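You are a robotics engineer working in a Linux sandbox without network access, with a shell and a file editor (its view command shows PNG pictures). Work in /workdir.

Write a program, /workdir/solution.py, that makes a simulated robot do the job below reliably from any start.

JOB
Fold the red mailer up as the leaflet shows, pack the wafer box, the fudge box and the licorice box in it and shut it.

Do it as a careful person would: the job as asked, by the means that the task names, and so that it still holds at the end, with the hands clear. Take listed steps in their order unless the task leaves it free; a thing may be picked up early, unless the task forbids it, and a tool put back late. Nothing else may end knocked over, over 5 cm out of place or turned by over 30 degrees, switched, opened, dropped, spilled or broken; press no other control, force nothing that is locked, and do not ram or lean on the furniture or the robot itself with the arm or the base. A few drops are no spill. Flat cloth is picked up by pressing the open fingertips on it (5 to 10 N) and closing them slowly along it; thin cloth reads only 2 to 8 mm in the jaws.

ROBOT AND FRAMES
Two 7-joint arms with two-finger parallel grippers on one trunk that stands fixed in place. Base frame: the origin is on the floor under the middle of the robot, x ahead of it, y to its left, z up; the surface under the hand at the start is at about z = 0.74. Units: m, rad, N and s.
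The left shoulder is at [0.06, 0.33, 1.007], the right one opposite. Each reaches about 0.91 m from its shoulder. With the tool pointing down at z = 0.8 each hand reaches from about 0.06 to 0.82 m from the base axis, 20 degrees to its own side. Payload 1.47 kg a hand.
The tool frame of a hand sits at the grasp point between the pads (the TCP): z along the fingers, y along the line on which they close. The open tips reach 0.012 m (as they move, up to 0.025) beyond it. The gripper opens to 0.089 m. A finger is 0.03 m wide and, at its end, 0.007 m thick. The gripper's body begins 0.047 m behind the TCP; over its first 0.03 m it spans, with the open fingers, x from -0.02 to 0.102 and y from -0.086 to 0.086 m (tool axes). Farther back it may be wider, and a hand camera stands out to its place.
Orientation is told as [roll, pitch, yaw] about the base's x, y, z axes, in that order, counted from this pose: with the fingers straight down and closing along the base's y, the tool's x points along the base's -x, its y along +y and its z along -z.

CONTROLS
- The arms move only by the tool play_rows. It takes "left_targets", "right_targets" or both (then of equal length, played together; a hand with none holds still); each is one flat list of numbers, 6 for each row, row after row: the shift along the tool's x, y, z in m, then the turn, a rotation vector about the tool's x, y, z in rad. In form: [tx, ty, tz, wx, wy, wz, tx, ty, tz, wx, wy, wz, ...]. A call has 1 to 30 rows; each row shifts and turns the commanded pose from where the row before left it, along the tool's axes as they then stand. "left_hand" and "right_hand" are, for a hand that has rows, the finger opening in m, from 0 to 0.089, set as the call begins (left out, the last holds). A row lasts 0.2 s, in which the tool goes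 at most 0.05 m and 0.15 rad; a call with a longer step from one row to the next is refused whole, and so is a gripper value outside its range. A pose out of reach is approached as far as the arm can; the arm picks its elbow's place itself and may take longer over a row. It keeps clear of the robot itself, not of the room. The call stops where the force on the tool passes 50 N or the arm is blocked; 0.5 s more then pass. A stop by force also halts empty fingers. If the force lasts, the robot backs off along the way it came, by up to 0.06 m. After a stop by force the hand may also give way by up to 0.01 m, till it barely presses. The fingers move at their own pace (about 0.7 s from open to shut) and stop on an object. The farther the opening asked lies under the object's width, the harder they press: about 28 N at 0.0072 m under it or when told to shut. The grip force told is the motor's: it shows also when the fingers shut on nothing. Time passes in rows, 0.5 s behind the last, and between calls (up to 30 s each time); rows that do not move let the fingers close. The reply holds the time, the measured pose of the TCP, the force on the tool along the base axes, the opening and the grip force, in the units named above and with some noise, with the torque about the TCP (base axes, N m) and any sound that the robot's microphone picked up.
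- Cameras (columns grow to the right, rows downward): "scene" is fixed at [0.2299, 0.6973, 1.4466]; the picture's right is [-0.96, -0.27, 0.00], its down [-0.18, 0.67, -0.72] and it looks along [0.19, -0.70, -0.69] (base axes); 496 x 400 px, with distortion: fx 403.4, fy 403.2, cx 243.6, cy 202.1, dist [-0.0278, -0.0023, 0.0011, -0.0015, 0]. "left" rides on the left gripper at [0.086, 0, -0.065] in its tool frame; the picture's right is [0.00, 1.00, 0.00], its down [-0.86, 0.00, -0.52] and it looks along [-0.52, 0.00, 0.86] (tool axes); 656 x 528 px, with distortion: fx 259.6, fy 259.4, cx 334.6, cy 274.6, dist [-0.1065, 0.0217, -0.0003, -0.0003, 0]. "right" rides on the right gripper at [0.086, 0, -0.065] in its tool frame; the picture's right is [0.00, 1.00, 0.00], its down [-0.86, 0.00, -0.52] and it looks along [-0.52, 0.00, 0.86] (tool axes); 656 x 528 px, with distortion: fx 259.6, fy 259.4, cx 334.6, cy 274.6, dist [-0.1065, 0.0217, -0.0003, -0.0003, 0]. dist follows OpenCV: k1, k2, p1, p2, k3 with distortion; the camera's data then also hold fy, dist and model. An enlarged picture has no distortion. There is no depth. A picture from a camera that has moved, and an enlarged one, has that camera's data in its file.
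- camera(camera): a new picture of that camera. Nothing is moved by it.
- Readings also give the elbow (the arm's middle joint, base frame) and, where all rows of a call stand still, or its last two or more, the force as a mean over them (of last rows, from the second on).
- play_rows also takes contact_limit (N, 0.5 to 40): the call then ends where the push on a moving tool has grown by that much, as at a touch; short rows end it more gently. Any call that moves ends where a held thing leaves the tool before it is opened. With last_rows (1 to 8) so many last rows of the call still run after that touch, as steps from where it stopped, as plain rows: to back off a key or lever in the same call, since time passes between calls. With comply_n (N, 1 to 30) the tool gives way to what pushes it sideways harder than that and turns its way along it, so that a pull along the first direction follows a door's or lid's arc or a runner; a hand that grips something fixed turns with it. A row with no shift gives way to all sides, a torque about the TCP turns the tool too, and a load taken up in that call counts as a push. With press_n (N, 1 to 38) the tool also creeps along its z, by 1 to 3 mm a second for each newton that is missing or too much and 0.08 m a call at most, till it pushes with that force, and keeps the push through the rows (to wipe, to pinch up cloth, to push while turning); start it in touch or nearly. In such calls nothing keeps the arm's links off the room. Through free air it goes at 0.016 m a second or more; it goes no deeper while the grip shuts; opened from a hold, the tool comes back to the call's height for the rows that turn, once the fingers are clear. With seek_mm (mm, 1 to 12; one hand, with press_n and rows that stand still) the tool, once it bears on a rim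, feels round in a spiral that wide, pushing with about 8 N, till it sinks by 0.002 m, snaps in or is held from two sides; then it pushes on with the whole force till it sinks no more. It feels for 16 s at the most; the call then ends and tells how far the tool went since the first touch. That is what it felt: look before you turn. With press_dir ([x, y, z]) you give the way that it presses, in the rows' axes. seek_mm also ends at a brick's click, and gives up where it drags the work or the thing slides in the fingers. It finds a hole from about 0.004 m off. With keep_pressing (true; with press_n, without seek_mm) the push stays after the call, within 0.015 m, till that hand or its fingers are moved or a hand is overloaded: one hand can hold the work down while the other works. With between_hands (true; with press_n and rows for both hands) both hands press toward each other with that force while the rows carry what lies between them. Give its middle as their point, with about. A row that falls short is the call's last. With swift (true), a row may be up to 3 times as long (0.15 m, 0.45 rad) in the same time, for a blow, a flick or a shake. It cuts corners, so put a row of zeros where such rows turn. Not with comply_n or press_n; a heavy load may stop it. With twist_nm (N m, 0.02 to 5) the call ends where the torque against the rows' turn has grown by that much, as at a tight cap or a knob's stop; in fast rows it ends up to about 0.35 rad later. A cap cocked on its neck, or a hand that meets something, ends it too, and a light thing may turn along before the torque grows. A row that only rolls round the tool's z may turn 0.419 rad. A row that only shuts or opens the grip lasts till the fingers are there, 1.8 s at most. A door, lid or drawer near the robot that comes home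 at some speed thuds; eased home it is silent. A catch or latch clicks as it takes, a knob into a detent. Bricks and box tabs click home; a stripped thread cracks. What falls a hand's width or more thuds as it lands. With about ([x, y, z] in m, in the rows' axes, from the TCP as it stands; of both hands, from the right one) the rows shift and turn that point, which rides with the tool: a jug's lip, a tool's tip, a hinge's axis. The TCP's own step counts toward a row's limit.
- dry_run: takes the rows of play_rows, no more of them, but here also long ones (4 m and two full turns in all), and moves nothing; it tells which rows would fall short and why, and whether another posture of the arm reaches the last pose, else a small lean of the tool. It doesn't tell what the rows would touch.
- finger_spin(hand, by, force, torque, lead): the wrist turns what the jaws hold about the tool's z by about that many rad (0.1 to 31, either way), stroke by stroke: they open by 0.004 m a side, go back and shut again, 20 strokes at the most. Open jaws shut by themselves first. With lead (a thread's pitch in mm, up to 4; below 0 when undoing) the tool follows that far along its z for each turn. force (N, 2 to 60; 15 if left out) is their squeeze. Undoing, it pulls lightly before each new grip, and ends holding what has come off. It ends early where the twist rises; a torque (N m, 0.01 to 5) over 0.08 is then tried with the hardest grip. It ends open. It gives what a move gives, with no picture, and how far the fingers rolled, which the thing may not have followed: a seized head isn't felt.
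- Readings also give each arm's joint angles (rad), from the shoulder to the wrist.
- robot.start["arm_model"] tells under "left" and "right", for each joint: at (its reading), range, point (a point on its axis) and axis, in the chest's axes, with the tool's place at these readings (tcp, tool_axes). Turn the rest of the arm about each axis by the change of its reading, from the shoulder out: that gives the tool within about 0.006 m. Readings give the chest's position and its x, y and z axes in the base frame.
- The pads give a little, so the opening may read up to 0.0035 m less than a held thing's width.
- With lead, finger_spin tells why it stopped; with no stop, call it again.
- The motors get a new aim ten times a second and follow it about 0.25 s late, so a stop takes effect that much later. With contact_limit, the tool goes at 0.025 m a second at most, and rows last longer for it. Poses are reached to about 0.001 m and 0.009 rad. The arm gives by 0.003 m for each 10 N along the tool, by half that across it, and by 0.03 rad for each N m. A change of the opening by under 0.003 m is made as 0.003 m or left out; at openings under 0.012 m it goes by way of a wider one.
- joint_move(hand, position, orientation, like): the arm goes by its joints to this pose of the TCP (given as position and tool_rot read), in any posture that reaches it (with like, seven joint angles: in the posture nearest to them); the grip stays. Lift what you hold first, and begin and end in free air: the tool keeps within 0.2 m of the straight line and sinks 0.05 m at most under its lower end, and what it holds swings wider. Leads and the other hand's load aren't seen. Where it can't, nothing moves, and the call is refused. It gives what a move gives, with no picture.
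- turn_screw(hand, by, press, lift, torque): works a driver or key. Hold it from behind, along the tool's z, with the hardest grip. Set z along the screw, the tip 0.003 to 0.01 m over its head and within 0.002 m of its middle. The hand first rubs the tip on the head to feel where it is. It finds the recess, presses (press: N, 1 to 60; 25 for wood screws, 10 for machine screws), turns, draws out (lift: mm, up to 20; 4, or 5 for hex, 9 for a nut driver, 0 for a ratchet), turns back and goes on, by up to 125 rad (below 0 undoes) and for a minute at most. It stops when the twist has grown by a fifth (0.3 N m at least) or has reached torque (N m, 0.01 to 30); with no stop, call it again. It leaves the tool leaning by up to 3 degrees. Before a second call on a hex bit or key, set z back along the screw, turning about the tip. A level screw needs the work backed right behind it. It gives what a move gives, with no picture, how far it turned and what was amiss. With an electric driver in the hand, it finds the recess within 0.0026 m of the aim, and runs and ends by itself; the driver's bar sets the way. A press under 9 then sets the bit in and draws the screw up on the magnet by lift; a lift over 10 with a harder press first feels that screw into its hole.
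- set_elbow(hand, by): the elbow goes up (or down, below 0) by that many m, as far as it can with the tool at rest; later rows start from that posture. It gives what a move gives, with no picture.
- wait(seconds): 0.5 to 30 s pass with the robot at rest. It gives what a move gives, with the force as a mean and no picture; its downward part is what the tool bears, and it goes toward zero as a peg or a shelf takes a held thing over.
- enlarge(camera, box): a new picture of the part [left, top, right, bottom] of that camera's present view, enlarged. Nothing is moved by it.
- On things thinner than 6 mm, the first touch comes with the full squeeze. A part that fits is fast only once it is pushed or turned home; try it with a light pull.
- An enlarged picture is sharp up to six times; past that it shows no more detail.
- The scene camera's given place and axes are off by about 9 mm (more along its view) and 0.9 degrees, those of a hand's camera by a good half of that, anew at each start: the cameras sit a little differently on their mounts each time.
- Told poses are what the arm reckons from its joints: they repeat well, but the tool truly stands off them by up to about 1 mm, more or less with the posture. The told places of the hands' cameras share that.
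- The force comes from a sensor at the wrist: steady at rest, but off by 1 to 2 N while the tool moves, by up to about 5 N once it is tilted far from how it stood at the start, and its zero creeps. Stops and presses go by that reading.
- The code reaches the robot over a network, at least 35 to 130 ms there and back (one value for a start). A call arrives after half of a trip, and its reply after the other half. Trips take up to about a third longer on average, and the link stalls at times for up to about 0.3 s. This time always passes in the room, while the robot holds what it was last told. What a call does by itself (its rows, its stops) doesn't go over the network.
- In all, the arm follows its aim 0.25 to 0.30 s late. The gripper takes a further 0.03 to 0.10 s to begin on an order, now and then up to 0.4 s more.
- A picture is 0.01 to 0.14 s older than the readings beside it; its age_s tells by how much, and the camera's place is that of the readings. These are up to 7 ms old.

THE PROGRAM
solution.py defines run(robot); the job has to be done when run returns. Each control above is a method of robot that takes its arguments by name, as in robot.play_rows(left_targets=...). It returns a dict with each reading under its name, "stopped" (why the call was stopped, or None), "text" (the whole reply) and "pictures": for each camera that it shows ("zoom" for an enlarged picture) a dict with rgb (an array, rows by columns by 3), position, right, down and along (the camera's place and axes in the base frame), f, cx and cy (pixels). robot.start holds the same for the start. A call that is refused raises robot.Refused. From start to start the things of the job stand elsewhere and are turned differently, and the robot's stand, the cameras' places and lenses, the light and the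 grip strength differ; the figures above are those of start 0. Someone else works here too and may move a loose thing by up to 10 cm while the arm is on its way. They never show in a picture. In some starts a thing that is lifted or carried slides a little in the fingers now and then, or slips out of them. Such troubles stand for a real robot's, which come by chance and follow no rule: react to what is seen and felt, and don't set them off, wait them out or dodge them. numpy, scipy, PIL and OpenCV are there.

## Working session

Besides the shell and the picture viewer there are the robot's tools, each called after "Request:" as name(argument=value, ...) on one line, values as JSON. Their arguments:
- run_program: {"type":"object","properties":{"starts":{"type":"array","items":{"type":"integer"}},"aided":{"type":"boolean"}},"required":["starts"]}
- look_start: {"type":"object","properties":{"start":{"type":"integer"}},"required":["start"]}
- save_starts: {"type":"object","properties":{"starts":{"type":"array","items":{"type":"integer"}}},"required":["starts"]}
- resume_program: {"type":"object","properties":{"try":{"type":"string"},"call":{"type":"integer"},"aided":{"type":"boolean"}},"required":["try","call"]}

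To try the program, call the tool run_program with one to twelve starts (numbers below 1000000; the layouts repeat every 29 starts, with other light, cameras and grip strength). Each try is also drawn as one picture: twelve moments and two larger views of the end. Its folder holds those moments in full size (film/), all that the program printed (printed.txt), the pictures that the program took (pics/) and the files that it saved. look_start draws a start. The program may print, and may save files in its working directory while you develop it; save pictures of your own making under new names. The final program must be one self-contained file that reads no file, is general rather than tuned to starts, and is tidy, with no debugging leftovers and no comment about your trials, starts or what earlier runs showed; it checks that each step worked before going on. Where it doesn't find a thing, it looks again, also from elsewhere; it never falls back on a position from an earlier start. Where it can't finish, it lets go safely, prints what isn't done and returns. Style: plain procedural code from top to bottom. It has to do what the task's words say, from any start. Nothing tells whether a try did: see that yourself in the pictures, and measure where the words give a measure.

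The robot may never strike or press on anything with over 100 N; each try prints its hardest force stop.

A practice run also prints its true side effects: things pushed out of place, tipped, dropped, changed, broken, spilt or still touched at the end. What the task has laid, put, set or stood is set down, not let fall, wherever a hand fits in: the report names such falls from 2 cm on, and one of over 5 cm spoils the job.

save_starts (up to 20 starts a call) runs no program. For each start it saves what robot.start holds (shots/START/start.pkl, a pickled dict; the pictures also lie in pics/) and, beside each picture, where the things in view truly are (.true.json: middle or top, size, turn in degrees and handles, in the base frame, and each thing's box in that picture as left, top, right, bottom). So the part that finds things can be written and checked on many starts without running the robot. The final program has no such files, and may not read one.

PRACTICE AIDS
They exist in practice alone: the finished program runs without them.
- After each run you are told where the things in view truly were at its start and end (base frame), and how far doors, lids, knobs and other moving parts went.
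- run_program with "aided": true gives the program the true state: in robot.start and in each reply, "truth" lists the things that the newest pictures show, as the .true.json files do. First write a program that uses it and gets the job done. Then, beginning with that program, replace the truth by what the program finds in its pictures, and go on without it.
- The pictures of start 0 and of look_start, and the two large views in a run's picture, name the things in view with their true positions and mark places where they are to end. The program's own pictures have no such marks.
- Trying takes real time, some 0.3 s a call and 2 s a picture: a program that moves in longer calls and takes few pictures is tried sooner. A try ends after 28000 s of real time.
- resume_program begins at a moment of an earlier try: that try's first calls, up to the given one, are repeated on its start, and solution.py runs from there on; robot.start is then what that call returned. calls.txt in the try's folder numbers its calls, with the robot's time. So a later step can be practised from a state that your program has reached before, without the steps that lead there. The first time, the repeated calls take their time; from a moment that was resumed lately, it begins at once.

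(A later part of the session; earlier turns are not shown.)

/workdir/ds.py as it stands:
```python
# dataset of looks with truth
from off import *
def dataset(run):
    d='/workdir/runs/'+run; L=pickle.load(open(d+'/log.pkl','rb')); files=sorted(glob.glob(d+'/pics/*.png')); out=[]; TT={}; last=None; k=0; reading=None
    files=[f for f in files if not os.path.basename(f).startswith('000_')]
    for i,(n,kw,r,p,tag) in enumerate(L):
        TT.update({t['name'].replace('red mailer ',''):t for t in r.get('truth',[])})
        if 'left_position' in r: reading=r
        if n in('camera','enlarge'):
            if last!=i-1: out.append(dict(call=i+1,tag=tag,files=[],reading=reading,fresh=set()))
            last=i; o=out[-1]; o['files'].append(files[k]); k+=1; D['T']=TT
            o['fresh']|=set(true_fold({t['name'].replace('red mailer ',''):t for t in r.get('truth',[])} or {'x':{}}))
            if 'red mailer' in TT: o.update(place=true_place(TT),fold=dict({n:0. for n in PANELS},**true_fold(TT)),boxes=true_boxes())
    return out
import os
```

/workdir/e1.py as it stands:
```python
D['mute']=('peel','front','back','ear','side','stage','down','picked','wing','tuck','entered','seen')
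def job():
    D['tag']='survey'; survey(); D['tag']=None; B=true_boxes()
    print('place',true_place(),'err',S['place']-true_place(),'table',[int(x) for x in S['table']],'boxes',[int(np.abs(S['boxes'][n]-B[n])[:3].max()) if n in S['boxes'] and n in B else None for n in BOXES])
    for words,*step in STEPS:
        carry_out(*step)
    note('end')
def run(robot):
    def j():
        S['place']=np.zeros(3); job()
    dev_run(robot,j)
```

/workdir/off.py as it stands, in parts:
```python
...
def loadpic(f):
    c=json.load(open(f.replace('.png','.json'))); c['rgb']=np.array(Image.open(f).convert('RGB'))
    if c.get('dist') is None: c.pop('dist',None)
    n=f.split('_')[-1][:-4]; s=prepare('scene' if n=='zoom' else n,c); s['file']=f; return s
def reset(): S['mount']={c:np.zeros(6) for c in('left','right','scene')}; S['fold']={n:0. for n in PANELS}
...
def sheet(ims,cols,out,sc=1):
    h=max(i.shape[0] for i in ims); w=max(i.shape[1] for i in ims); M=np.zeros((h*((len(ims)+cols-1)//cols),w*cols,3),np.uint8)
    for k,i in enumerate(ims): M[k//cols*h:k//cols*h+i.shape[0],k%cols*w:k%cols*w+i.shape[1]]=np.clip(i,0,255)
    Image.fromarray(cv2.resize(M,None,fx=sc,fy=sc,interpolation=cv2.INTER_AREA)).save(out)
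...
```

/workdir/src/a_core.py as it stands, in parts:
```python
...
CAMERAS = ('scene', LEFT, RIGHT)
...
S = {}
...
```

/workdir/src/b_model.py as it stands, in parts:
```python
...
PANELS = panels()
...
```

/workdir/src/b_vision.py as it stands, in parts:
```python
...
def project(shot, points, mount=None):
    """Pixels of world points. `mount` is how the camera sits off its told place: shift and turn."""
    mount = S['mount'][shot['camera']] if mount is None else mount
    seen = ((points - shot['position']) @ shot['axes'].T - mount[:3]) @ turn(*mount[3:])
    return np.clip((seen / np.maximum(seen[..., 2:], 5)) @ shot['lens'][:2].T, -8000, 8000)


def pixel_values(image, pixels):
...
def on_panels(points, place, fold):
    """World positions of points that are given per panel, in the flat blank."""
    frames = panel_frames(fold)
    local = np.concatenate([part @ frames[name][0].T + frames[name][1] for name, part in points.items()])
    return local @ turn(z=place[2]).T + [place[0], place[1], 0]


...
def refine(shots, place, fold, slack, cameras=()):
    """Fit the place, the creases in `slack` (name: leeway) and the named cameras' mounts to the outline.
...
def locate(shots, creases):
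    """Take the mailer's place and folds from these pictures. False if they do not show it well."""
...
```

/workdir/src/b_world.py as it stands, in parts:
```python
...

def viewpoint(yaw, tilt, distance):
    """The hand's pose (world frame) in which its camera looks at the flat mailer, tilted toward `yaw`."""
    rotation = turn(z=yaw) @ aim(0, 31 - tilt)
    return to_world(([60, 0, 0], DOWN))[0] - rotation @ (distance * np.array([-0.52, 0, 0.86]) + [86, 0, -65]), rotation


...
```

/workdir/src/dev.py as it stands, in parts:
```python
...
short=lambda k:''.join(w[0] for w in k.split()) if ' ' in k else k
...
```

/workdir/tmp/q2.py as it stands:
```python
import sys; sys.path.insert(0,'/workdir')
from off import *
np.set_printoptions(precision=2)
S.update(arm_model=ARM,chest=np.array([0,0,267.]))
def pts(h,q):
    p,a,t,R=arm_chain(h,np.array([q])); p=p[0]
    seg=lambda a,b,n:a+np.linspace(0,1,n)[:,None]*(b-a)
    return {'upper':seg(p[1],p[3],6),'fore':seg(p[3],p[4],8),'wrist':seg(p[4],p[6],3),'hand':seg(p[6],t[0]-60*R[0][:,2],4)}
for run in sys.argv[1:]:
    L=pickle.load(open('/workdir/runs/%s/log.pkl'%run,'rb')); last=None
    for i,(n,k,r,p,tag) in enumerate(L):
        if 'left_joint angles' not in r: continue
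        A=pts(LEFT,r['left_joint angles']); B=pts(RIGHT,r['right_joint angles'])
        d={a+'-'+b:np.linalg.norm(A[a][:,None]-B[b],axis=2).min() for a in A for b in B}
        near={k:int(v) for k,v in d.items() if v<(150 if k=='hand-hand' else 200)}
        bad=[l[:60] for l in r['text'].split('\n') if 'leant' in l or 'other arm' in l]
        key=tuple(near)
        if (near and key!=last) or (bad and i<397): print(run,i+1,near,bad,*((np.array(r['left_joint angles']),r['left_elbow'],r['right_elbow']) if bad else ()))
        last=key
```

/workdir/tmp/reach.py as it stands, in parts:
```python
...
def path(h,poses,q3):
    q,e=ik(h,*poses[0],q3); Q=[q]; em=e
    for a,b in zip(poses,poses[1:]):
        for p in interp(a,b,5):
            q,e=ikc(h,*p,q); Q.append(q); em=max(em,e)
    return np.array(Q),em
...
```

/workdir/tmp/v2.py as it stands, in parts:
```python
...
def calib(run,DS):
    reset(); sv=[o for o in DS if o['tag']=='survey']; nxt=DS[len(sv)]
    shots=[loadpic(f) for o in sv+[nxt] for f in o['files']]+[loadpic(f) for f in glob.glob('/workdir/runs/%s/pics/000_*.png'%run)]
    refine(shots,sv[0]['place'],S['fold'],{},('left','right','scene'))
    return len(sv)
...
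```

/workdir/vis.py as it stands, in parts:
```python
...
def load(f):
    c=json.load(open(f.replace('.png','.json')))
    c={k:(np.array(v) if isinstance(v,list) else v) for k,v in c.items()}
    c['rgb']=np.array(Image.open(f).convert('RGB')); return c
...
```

```bash
cd /workdir && python3 tmp/lg.py 087:35 80 101 o | cut -c1-200; python3 tmp/lg.py 087:35 275 289 | cut -c1-160; python3 tmp/q2.py 087_start35 | head -8 | cut -c1-200
```

```text
80 play_ r n1  tip[ -73.2 -301.   276.8] F[-0.  0.  1.] w0 other[440.1 439.7 299.8] F[-0. -0.  0.] M[497.  171.    3.1] front=87 rfe=-14 lfe=-14 
81 joint r n0  tip[  0.3  45.2 131.5] F[-0. -1.  0.] w0 other[440.1 439.7 299.8] F[-0. -0.  0.]  
82 camer  approach:pin
83 camer  approach:pin
84 camer  approach:pin
85 play_ r n4  tip[ 2.2 44.8 57.3] F[-1. -0.  1.] w0 other[440.1 439.7 299.8] F[-0. -0.  0.]  
86 play_ r n2  tip[ 1.8 44.3 12.7] F[-0. -1.  1.] w0 other[440.1 439.7 299.7] F[-0. -0.  0.]  
87 play_ r n6 c4 tip[ 1.8 45.6  5.8] F[-0. -0.  2.] w0 other[440.1 439.7 299.8] F[-0. -0.  0.]  
88 play_ r n8 p26 tip[ 1.5 45.   4.5] F[-8. -9. 29.] w0 other[439.6 439.4 300.1] F[-0. -0.  0.]  
89 play_ l n1  tip[-43.2 264.9 276.2] F[-0. -0.  0.] w73 other[493.2 207.2  26.8] F[-8. -9. 29.]  
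90 joint l n0  tip[213.  119.3 129.7] F[-0. -1.  0.] w73 other[493.3 207.4  26.8] F[-7. -8. 29.]  
91 camer  approach:start_back_wall
92 camer  approach:start_back_wall
93 play_ l n4  tip[212.5 121.8  41.2] F[-0. -0.  0.] w0 other[493.4 207.4  26.8] F[-7. -8. 29.]  
94 play_ l n3  tip[216.3 122.4   8.4] F[-0. -1.  0.] w0 other[493.4 207.5  26.8] F[-7. -8. 29.]  
95 play_ l n7 c2 tip[215.8 122.1   0.9] F[ 0. -0.  1.] w0 other[493.4 207.5  26.8] F[-7. -8. 29.]  
96 play_ l n1  tip[216.9 122.8   1. ] F[-0. -0.  0.] w0 other[493.5 207.6  26.8] F[-7. -8. 29.]  
97 play_ l n17 c3 tip[210.5 120.5   1.3] F[ 2. -0.  0.] w0 other[493.5 207.6  26.8] F[-7. -8. 29.]  
98 play_ l n2  tip[210.2 119.9   0.5] F[-1. -0.  3.] w0 other[493.5 207.6  26.8] F[-7. -8. 28.]  
99 play_ l n29 p9 tip[193.8 119.4  61.4] F[ 0. -0.  1.] w0 other[494.3 208.1  28.3] F[-1. -1.  2.]  
100 play_ l n2  tip[226.  130.   64.5] F[-0. -0.  0.] w0 other[494.3 208.2  28. ] F[-1. -1.  4.]  
101 camer  lift_edge:start_back_wall
275 joint r n0  tip[-100.6 -172.2  296.1] F[-1. -1.  1.] w32 M[482. 166.   1.] front=72 rfe=-13 lfe=-13 back=86 rbe=99 lbe=-9 
276 camer  approach:fold_ear
277 camer  approach:fold_ear
278 play_ r n10  tip[-100.9 -172.1   50.9] F[-1. -1.  0.] w46  
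279 play_ r n2  tip[ -97.6 -131.9   26. ] F[ 2. -5.  3.] w47 rfe=-19 
280 play_ r n12  tip[-42.6 -89.3  25.1] F[-1. -1.  1.] w46 front=81 rfe=-10 
281 play_ r n2  tip[-35.9 -79.4  25.1] F[-1. -1.  0.] w34 front=90 rfe=-1 
282 play_ r n2  tip[-39.5 -73.9  25.4] F[-1. -1.  0.] w25 front=96 rfe=-6 
283 play_ r n2  tip[-43.4 -72.3  25.6] F[-1. -1.  0.] w17  
284 play_ r n2  tip[-47.  -71.7  25.1] F[-1. -1.  0.] w10  
285 wait  
286 play_ r n17  tip[ -36.9 -208.8   85.3] F[-1. -1.  1.] w32 front=88 
287 play_ r n2  tip[   0.8 -200.    99.8] F[-1. -1.  0.] w32  
288 camer  fold_ears:carry_out
289 camer  fold_ears:carry_out
087_start35 32 {'fore-wrist': 161, 'fore-hand': 161, 'wrist-wrist': 175, 'wrist-hand': 175} []
087_start35 36 {'fore-wrist': 186, 'fore-hand': 186, 'wrist-wrist': 185, 'wrist-hand': 185, 'hand-wrist': 194} []
087_start35 42 {'fore-wrist': 165, 'fore-hand': 165, 'wrist-wrist': 183, 'wrist-hand': 183} []
087_start35 45 {'fore-wrist': 184, 'fore-hand': 184, 'wrist-wrist': 183, 'wrist-hand': 183, 'hand-wrist': 192} []
087_start35 51 {'fore-wrist': 156, 'fore-hand': 156, 'wrist-wrist': 158, 'wrist-hand': 158, 'hand-wrist': 181, 'hand-hand': 146} []
087_start35 53 {'wrist-hand': 192, 'hand-wrist': 198, 'hand-hand': 138} []
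087_start35 55 {'fore-wrist': 192, 'fore-hand': 192, 'wrist-hand': 199} []
087_start35 148 {'wrist-wrist': 195, 'wrist-hand': 195} []
```

```bash
cd /workdir && python3 - <<'E'
import sys; sys.path.insert(0,'/workdir')
from ds import *
DS=dataset('087_start35'); ims=[]
for o in DS:
    if o['call'] in range(262,297) or o['call'] in range(88,103):
        print(o['call'],o['tag'],len(o['files']))
        for f in o['files'][-1:] if o['call']>200 else o['files'][:1]: ims.append(np.array(Image.open(f).convert('RGB')))
sheet(ims,3,'tmp/a.png',0.75)
E
```

```text
91 approach:start_back_wall 2
101 lift_edge:start_back_wall 2
263 approach:fold_ear 2
276 approach:fold_ear 2
288 fold_ears:carry_out 2
294 carry_out:job 3
```

View /workdir/tmp/a.png

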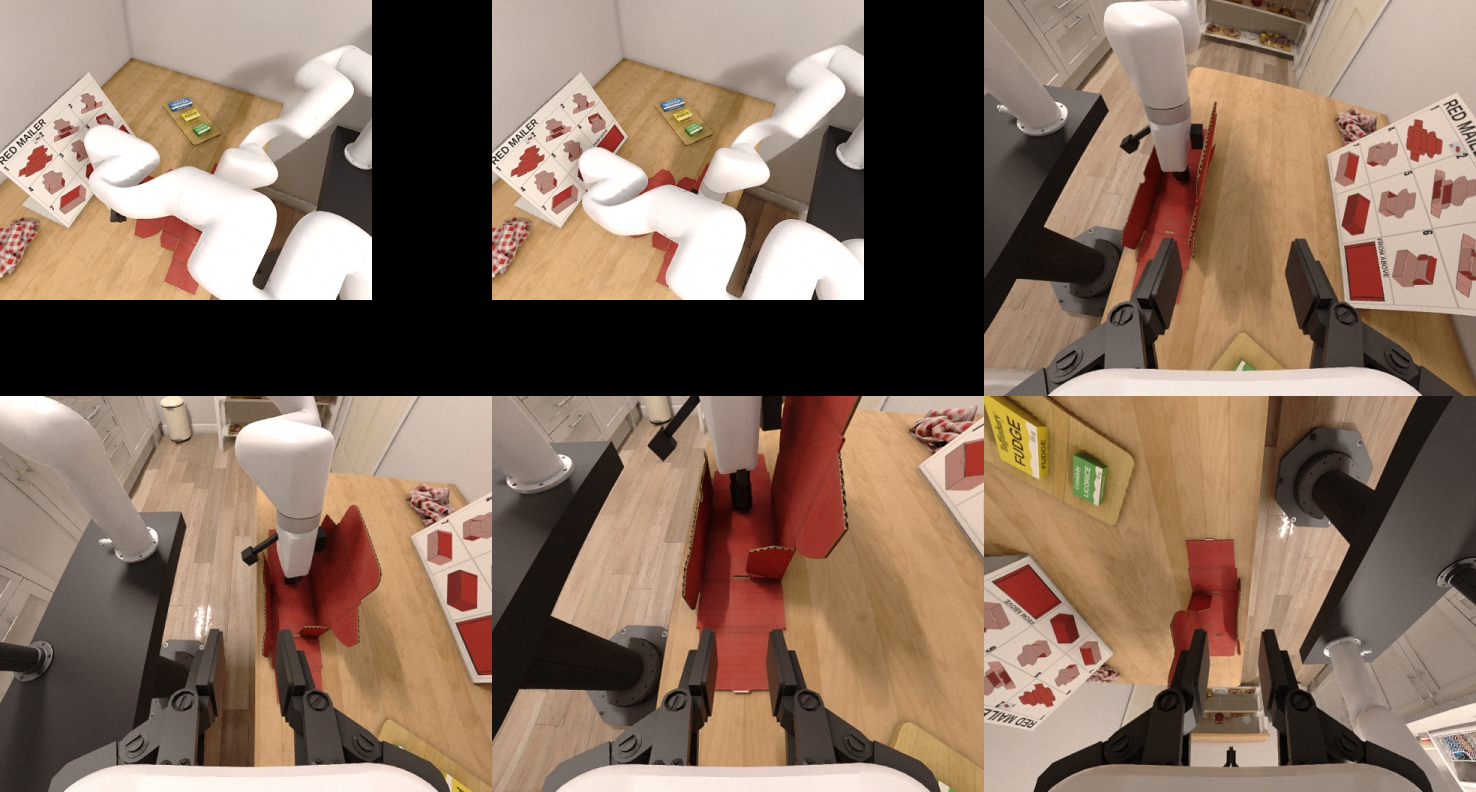

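```bash
cd /workdir && python3 - <<'E'
import sys; sys.path.insert(0,'/workdir')
from ds import *
L=pickle.load(open('runs/087_start35/log.pkl','rb')); print('\n'.join(l[:260] for l in L[98][2]['text'].split('\n') if not l.startswith(('chest','left_w','left_g','right_g','left_e','right_e','left_t','right_t','left_p','right_p'))))
print(L[87][2]['text'].split('\n')[:3]); print(L[87][1]['press_dir'])
E
python3 - <<'E'
p='/workdir/src/b_world.py'; s=open(p).read()
s=s.replace('''def viewpoint(''','''def ear_angle(shot, name):
    """The angle of an ear that is folded in: its top edge shows as a striped line on red. Else that of one that is not."""
    card = shot['card'].astype(np.uint8)
    stripe = cv2.dilate(cv2.morphologyEx(card, cv2.MORPH_BLACKHAT, np.ones((11, 11))), np.ones((3, 3)))
    edge = {name: np.linspace([*PANELS[name][3][4], 0], [*PANELS[name][3][5], 0], 12)}
    edge[name] = np.concatenate([edge[name], np.linspace([*PANELS[name][3][3], 0], [*PANELS[name][3][4], 0], 12)])
    shares = {angle: pixel_values(stripe, project(shot, on_panels(edge, S['place'], dict(S['fold'], **{name: angle})))).mean()
              for angle in range(60, 125, 3)}
    S['debug'] = max(shares.values())
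    return max(shares, key=shares.get) if max(shares.values()) > 0.45 else -10


def viewpoint(''')
open(p,'w').write(s)
E
cat > tmp/e2.py <<'E'
import sys; sys.path.insert(0,'/workdir'); sys.path.insert(0,'/workdir/tmp')
from v2 import *
def calib2(run,DS):
    reset(); sv=[o for o in DS if o['tag']=='survey']
    shots=[loadpic(f) for o in sv for f in o['files']]; refine(shots,sv[0]['place'],S['fold'],{},CAMERAS); return len(sv)
if __name__=='__main__':
  ims=[]
  for run in sys.argv[1:]:
    DS=dataset(run); n=calib(run,DS) if run<'087' else calib2(run,DS)
    for o in DS:
        if o['tag'] and o['tag'].startswith('fold_ears'):
            shots=[loadpic(f) for f in o['files']]; s=shots[0] if run<'087' else shots[-1]; S['place']=o['place']; S['fold']=dict(o['fold'])
            for e in ('back','front'): n_=s['camera']+' %s ear'%e; S['fold'][n_]=96
            locate([s]+[x for x in shots if x['camera']=='scene'],())
            for e in ('back','front'): n_=s['camera']+' %s ear'%e; print(run,short(n_),ear_angle(s,n_),'%.2f'%S['debug'],o['fold'][n_],end=' | ')
            print()
E
python3 tmp/e2.py 085_start1 085_start17 087_start35
```

```text
t: 178.2
left_ft_force: [0.3, -0.4, 0.8]
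left_joint angles: [-0.38, 0.737, 0.565, 1.529, -0.459, 0.981, -2.438]
right_ft_force: [-0.9, -0.9, 2.5]
right_wrist_torque: [0.02, 0.02, -0.01]
right_joint angles: [0.775, 0.803, 0.119, 1.609, 0.195, 0.375, -2.524]
left joints allow a turn about the tool's z of: [0.698, -6.109]
stops so far: 1, the hardest at 50 N
stopped in row 28 (right hand): the force on the tool passed its limit at 50 N (the readings are from after the stop); the commanded pose is now the measured one
['t: 154.6', 'left_position: [0.4396, 0.4394, 1.0401]', 'left_tool_rot: [0.0, -0.262, -1.571]']
[0.2582842811932948, -0.4671827071714629, 0.8455941983057864]
085_start1 rbe 99 0.96 99.6 | 085_start1 rfe 99 0.96 95.3 | 
085_start1 lbe 102 1.00 99.5 | 085_start1 lfe 96 0.92 164.3 | 
085_start17 rbe 96 0.88 95.9 | 085_start17 rfe 96 0.92 96.6 | 
085_start17 lbe 102 0.88 98.7 | 085_start17 lfe 96 0.96 163.3 | 
087_start35 rbe 99 0.96 99.1 | 087_start35 rfe -10 0.00 -7.6 | 
087_start35 lbe 99 0.58 98.8 | 087_start35 lfe 102 0.75 96.8 | 
```

```bash
cd /workdir && ls && cat build.sh && wc -l src/* e1.py && cat src/a_core.py
```

```text
__pycache__
build.sh
ds.py
e1.py
geo.py
kin.py
lib.py
lib0.py
lib1.py
mock.py
mont.py
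off.py
pics
runs
shots
solution.py
src
start0
tmp
vis.py
#!/bin/bash
cd /workdir; cat src/a_core.py src/b_*.py src/c_steps.py src/dev.py e1.py > solution.py; python3 -c "import ast;ast.parse(open('solution.py').read())"
  314 src/a_core.py
   59 src/b_model.py
  154 src/b_vision.py
  123 src/b_world.py
  435 src/c_steps.py
   78 src/dev.py
   11 e1.py
 1174 total
"""Fold the red mailer, pack the three boxes into it and shut it.

Lengths are in mm and angles in degrees, except in calls to the robot. World frame: the base
frame with z counted from the table top. Mailer frame: origin in the middle of the mailer's
floor, u toward the lid, v to the left, z up. A pose is a pair (position, rotation matrix).
"""
import cv2
import numpy as np
from scipy.spatial.transform import Rotation

LEFT, RIGHT = 'left', 'right'
SIDE = {LEFT: 1, RIGHT: -1}
OTHER = {LEFT: RIGHT, RIGHT: LEFT}
CAMERAS = ('scene', LEFT, RIGHT)
TABLE = np.array([0.0, 0.0, 740.0])
DOWN = np.diag([-1.0, 1.0, -1.0])
FINGER_EDGE = 15.4
RIGHT_LIMIT = -460

S = {}


# ---------------------------------------------------------------- poses

def cos(angle):
    return np.cos(np.radians(angle))


def sin(angle):
    return np.sin(np.radians(angle))


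def wrap(angle, period=360):
    return (angle + period / 2) % period - period / 2


def turn(x=0.0, y=0.0, z=0.0):
    return Rotation.from_rotvec([x, y, z], degrees=True).as_matrix()


def turn_between(first, second):
    return Rotation.from_matrix(first.T @ second).as_rotvec()


def aim(yaw, lean_u=0, lean_v=0):
    """Hand pointing down, its camera toward -u at yaw 0, its wrist leaning toward u and v."""
    return turn(-lean_v, lean_u) @ turn(z=yaw) @ DOWN


def fingertip(opening=0, edge=0):
    """The middle of the fingertips in the tool frame, or with edge=1 their edge on the camera's side."""
    return np.array([edge * FINGER_EDGE, 0, np.interp(opening, [0, 20, 50, 65, 89], [24.2, 25.2, 22.8, 19.7, 12])])


def tip_at(u, v, z, rotation, opening=0, edge=0):
    return np.array([u, v, z]) - rotation @ fingertip(opening, edge), rotation


def edge_at(yaw, out, across, z, lean):
    """The shut fingers' edge, `out` from the mailer's middle in the direction `yaw` and facing it."""
    return tip_at(*turn(z=yaw) @ [out, across, z], turn(z=yaw) @ aim(0, lean), edge=1)


def carried(place, pose):
    """A pose given in the frame that lies at place = (x, y, yaw)."""
    rotation = turn(z=place[2])
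    return rotation @ pose[0] + [place[0], place[1], 0], rotation @ pose[1]


def to_world(pose):
    return carried(S['place'], pose)


def to_mailer(pose):
    x, y, yaw = S['place']
    return turn(z=-yaw) @ (pose[0] - [x, y, 0]), turn(z=-yaw) @ pose[1]


def measured(hand):
    reading = S['reading']
    rotation = Rotation.from_euler('xyz', reading[hand + '_tool_rot']).as_matrix() @ DOWN
    return np.array(reading[hand + '_position']) * 1000 - TABLE, rotation


def tip_now(hand, edge=0):
    position, rotation = to_mailer(measured(hand))
    return position + rotation @ fingertip(0, edge)


def shifted(hand, du=0, dv=0, dz=0):
    position, rotation = to_mailer(S['target'][hand])
    return position + [du, dv, dz], rotation


def force(hand):
    return turn(z=-S['place'][2]) @ S['reading'][hand + '_ft_force']


def opening(hand):
    return S['reading'][hand + '_gripper_width'] * 1000


def subdivide(start, path, step, angle=0.12):
    poses = []
    for end in path:
        shift, rotation = end[0] - start[0], turn_between(start[1], end[1])
        count = int(max(1, np.ceil(np.linalg.norm(shift) / step), np.ceil(np.linalg.norm(rotation) / angle)))
        for part in np.arange(1, count + 1) / count:
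            poses.append((start[0] + part * shift, start[1] @ Rotation.from_rotvec(part * rotation).as_matrix()))
        start = end
    return poses


# ---------------------------------------------------------------- arm postures

def arm_chain(hand, joints):
    """Joint points, joint axes, TCP and tool rotation for each row of joint angles."""
    model = S['arm_model'][hand]
    rotation = np.tile(np.eye(3), (len(joints), 1, 1))
    origin = np.tile(S['chest'], (len(joints), 1))
    points, axes = [], []
    for k in range(7):
        point, axis = 1000 * np.array(model['point'][k]), np.array(model['axis'][k])
        points.append(origin + rotation @ point)
        axes.append(rotation @ axis)
        step = Rotation.from_rotvec(np.outer(joints[:, k] - model['at'][k], axis)).as_matrix()
        origin = origin + np.einsum('nij,nj->ni', rotation, point - step @ point)
        rotation = rotation @ step
    tcp = origin + rotation @ (1000 * np.array(model['tcp']))
    return np.stack(points, 1), np.stack(axes, 1), tcp, rotation @ np.transpose(model['tool_axes'])


def follow(hand, joints, pose, steps, free=(1, 1, 1, 1, 1, 1, 1)):
    """Joint angles near the given ones that reach the pose, and by how much they miss it."""
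    for _ in range(steps):
        points, axes, tcp, tool = arm_chain(hand, joints)
        error = np.hstack([pose[0] - tcp, 300 * Rotation.from_matrix(pose[1] @ tool.transpose(0, 2, 1)).as_rotvec()])
        jacobian = np.dstack([np.cross(axes, tcp[:, None] - points), 300 * axes]) * np.array(free)[:, None]
        square = jacobian.transpose(0, 2, 1) @ jacobian + 200 * np.eye(6)
        change = (jacobian @ np.linalg.solve(square, error[..., None]))[..., 0]
        joints = joints + change / np.maximum(1, np.abs(change).max(1, keepdims=True) / 0.3)
    return joints, np.linalg.norm(error, axis=1)


def posture_margin(hand, joints):
    """How far (rad) each posture stays from joint stops, full stretch, the body, the other arm and the right wall."""
    low, high = np.transpose(S['arm_model'][hand]['range'])
    points, axes, _, _ = arm_chain(hand, joints)
    other = arm_chain(OTHER[hand], np.array([S['reading'][OTHER[hand] + '_joint angles']]))[0][0]
    other = np.concatenate([np.linspace(other[3], other[4], 8), np.linspace(other[4], other[6], 3)])
    forearm = np.linspace(points[:, 3], points[:, 4], 6, axis=1)[:, :5]
    apart = np.linalg.norm(forearm[:, :, None] - other, axis=3).min((1, 2))
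    margins = [2 * (joints - low).min(1), 2 * (high - joints).min(1), joints[:, 3] - 0.4, 3.1 - joints[:, 3],
               2.6 - joints[:, 5], (points[:, 3, 2] - 300) / 200, (SIDE[hand] * points[:, 3, 1] - 20) / 200,
               (apart - 175) / 100]
    if hand == RIGHT:
        bulge = points[:, 3, 1] - 125 * np.abs(axes[:, 3, 1]) - 45
        margins.append((np.minimum(bulge, points[:, 4, 1] - 90) - RIGHT_LIMIT) / 100 + 0.2)
    return np.min(margins, axis=0)


def best_posture(hand, path):
    """The joint angles at the start of a path (world frame) from which the arm follows it best."""
    wrist = path[0][0] - 247 * path[0][1][:, 2] - arm_chain(hand, np.zeros((1, 7)))[0][0, 0]
    heading = -SIDE[hand] * np.arctan2(wrist[1], wrist[0])
    start = np.array([[heading - 0.6 * elbow, 0.2, elbow, 2.0, roll, 0.9, spin]
                      for elbow in np.linspace(-1.5, 1.5, 11) for roll in (-1.2, 0, 1.2) for spin in (-2, 0, 2)])
    start, _ = follow(hand, start, path[0], 50, free=(1, 1, 0, 1, 1, 1, 1))
    start[:, ::2] = wrap(start[:, ::2], 2 * np.pi)
    joints, margin, travel = start, np.full(len(start), 0.7), 0
    for pose in path[:1] + subdivide(path[0], path[1:], 40, 0.2):
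        before = joints
        joints, miss = follow(hand, joints, pose, 4)
        margin = np.minimum(margin, posture_margin(hand, joints) - miss / 10)
        travel = np.maximum(travel, np.abs(joints - before).max(1))
    best = np.argmax(margin - 0.08 * np.abs(start[:, 2]) - 0.5 * travel)
    return start[best], margin[best]


# ---------------------------------------------------------------- moving

def play(hand, poses, **options):
    rows, last = [], S['target'][hand]
    for pose in poses:
        rows += [*last[1].T @ (pose[0] - last[0]) / 1000, *turn_between(last[1], pose[1])]
        last = pose
    S['reading'] = S['robot'].play_rows(**{hand + '_targets': [float(x) for x in rows]}, **options)
    S['target'][hand] = measured(hand) if S['reading']['stopped'] or 'press_n' in options else last
    S['clicks'] += 'click' in S['reading']['text']
    return S['reading']['stopped']


def move(hand, path, step=30, grip=None, slack=15, **options):
    """Move along poses given in the mailer frame. True if a contact limit ended the move."""
    if grip is not None:
        options[hand + '_hand'] = grip / 1000
    poses = subdivide(S['target'][hand], [to_world(pose) for pose in path], step)
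    while poses:
        stopped = play(hand, poses[:30], **options)
        position, rotation = measured(hand)
        if stopped and 'left the tool' in stopped:
            gaps = [np.linalg.norm(p - position) + 200 * np.linalg.norm(turn_between(r, rotation)) for p, r in poses[:30]]
            poses = [(position, rotation)] * 6 * ('press_n' in options) + subdivide((position, rotation), poses[int(np.argmin(gaps)):], step)
        elif stopped and 'contact_limit' in options:
            return True
        elif stopped or np.linalg.norm(position - S['target'][hand][0]) > slack:
            S['target'][hand] = position, rotation
            raise RuntimeError(f'the {hand} hand did not get where it was sent ({stopped or "fell short"})')
        else:
            poses = poses[30:]
    return False


def touch(hand, pose, limit, step=2):
    return move(hand, [pose], step=step, contact_limit=limit)


def set_grip(hand, width, rows=4):
    move(hand, [shifted(hand)] * rows, grip=width, slack=40)


def wait(seconds):
    S['reading'] = S['robot'].wait(seconds=seconds)


def joint_move(hand, pose, joints):
    low, high = np.transpose(S['arm_model'][hand]['range'])
    try:
        S['reading'] = S['robot'].joint_move(
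            hand=hand, position=[float(x) for x in (pose[0] + TABLE) / 1000],
            orientation=[float(x) for x in Rotation.from_matrix(pose[1] @ DOWN).as_euler('xyz')],
            like=[float(x) for x in np.clip(joints, low, high)])
    except S['robot'].Refused:
        return False
    S['target'][hand] = measured(hand)
    return np.linalg.norm(S['target'][hand][0] - pose[0]) < 15


def swing_to(hand, path):
    """Go by the joints to the first pose of the path, in the posture that suits all of it; in stages if need be."""
    path = [to_world(pose) for pose in path]
    joints, _ = best_posture(hand, path)
    for extra in (0, 60, 120):
        if joint_move(hand, path[0], joints):
            return
        start, height = np.array(S['reading'][hand + '_joint angles']), max(path[0][0][2], measured(hand)[0][2]) + extra
        stages = start + np.outer([0.2, 0.4, 0.6, 0.8], joints - start)
        for stage, position, rotation in zip(stages, *arm_chain(hand, stages)[2:]):
            note('stage %s' % joint_move(hand, raised((position, rotation), height), stage))
    if not joint_move(hand, path[0], joints):
        raise RuntimeError(f'the {hand} arm found no way to its next place')


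def raised(pose, height):
    return np.array([pose[0][0], pose[0][1], max(pose[0][2], height)]), pose[1]


def travel_height():
    """TCP height at which a hand passes over the mailer as it now stands."""
    return max(panel[:, 2].max() for panel in panel_outlines(S['fold']).values()) + 90


def rise(hand, height=None):
    """Go straight up. A press that was kept ends on the way and leaves the hand a little short."""
    S['target'][hand] = measured(hand)
    move(hand, [raised(shifted(hand), height or travel_height())], slack=60)
    S['target'][hand] = measured(hand)


def approach(hand, path, grip=0):
    """Come over the start of the path, look where the mailer lies now, and go down to it."""
    height, before = travel_height(), S['place'].copy()
    rise(hand)
    swing_to(hand, [raised(path[0], height)] + path + [raised(path[-1], height)])
    look(hand)
    if np.linalg.norm((S['place'] - before) / (25, 25, 8)) > 1:
        raise RuntimeError('the mailer had moved')
    move(hand, [raised(path[0], height), path[0]], grip=grip)


def withdraw(hand):
    """Lift the hand clear and park it on its own side, its camera on the mailer."""
    sg = SIDE[hand]
    parked = np.array([440, 150 + 290 * sg, 300]), aim(-90 * sg, 0, 15 * sg)
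    if np.linalg.norm(measured(hand)[0] - parked[0]) > 5:
        rise(hand)
        swing_to(hand, [to_mailer(parked)])


def press_down(hand, newtons, brace=0):
    """Press on what lies under the fingers; slanted toward the shoulder, as the arm yields outward."""
    position, rotation = S['target'][hand]
    inward = (arm_chain(hand, np.zeros((1, 7)))[0][0, 0] - position) * [1, 1, 0]
    way = 0.2 * inward / np.linalg.norm(inward) + [0, 0, -1]
    rows = [(position, rotation)] * 8 + [to_world(shifted(hand, du=brace))] * 4 * (brace != 0)
    play(hand, rows, press_n=newtons, keep_pressing=True, press_dir=[float(x) for x in rotation.T @ way / np.linalg.norm(way)])


def pin(hand, u, v, rotation, spread=0, z=3, newtons=26, brace=0, then=()):
    """Hold the mailer down with the fingertips at this point of it."""
    z += FINGER_EDGE * abs(rotation[2, 0]) + (4.7 + spread / 2) * abs(rotation[2, 1])
    path = [tip_at(u, v, z + height, rotation, spread) for height in (50, 6, -6)]
    approach(hand, path + [carried(place, path[1]) for place in then], grip=spread)
    move(hand, path[1:2])
    if not touch(hand, path[2], 4):
        raise RuntimeError('the mailer was not under the holding hand')
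    press_down(hand, newtons, brace)
    S['held at'][hand] = measured(hand)[0]


def keep_up(holder):
    """The mailer goes along with the hand that holds it when that yields."""
    S['place'][:2] += (measured(holder)[0] - S['held at'][holder])[:2]
    S['held at'][holder] = measured(holder)[0]
```

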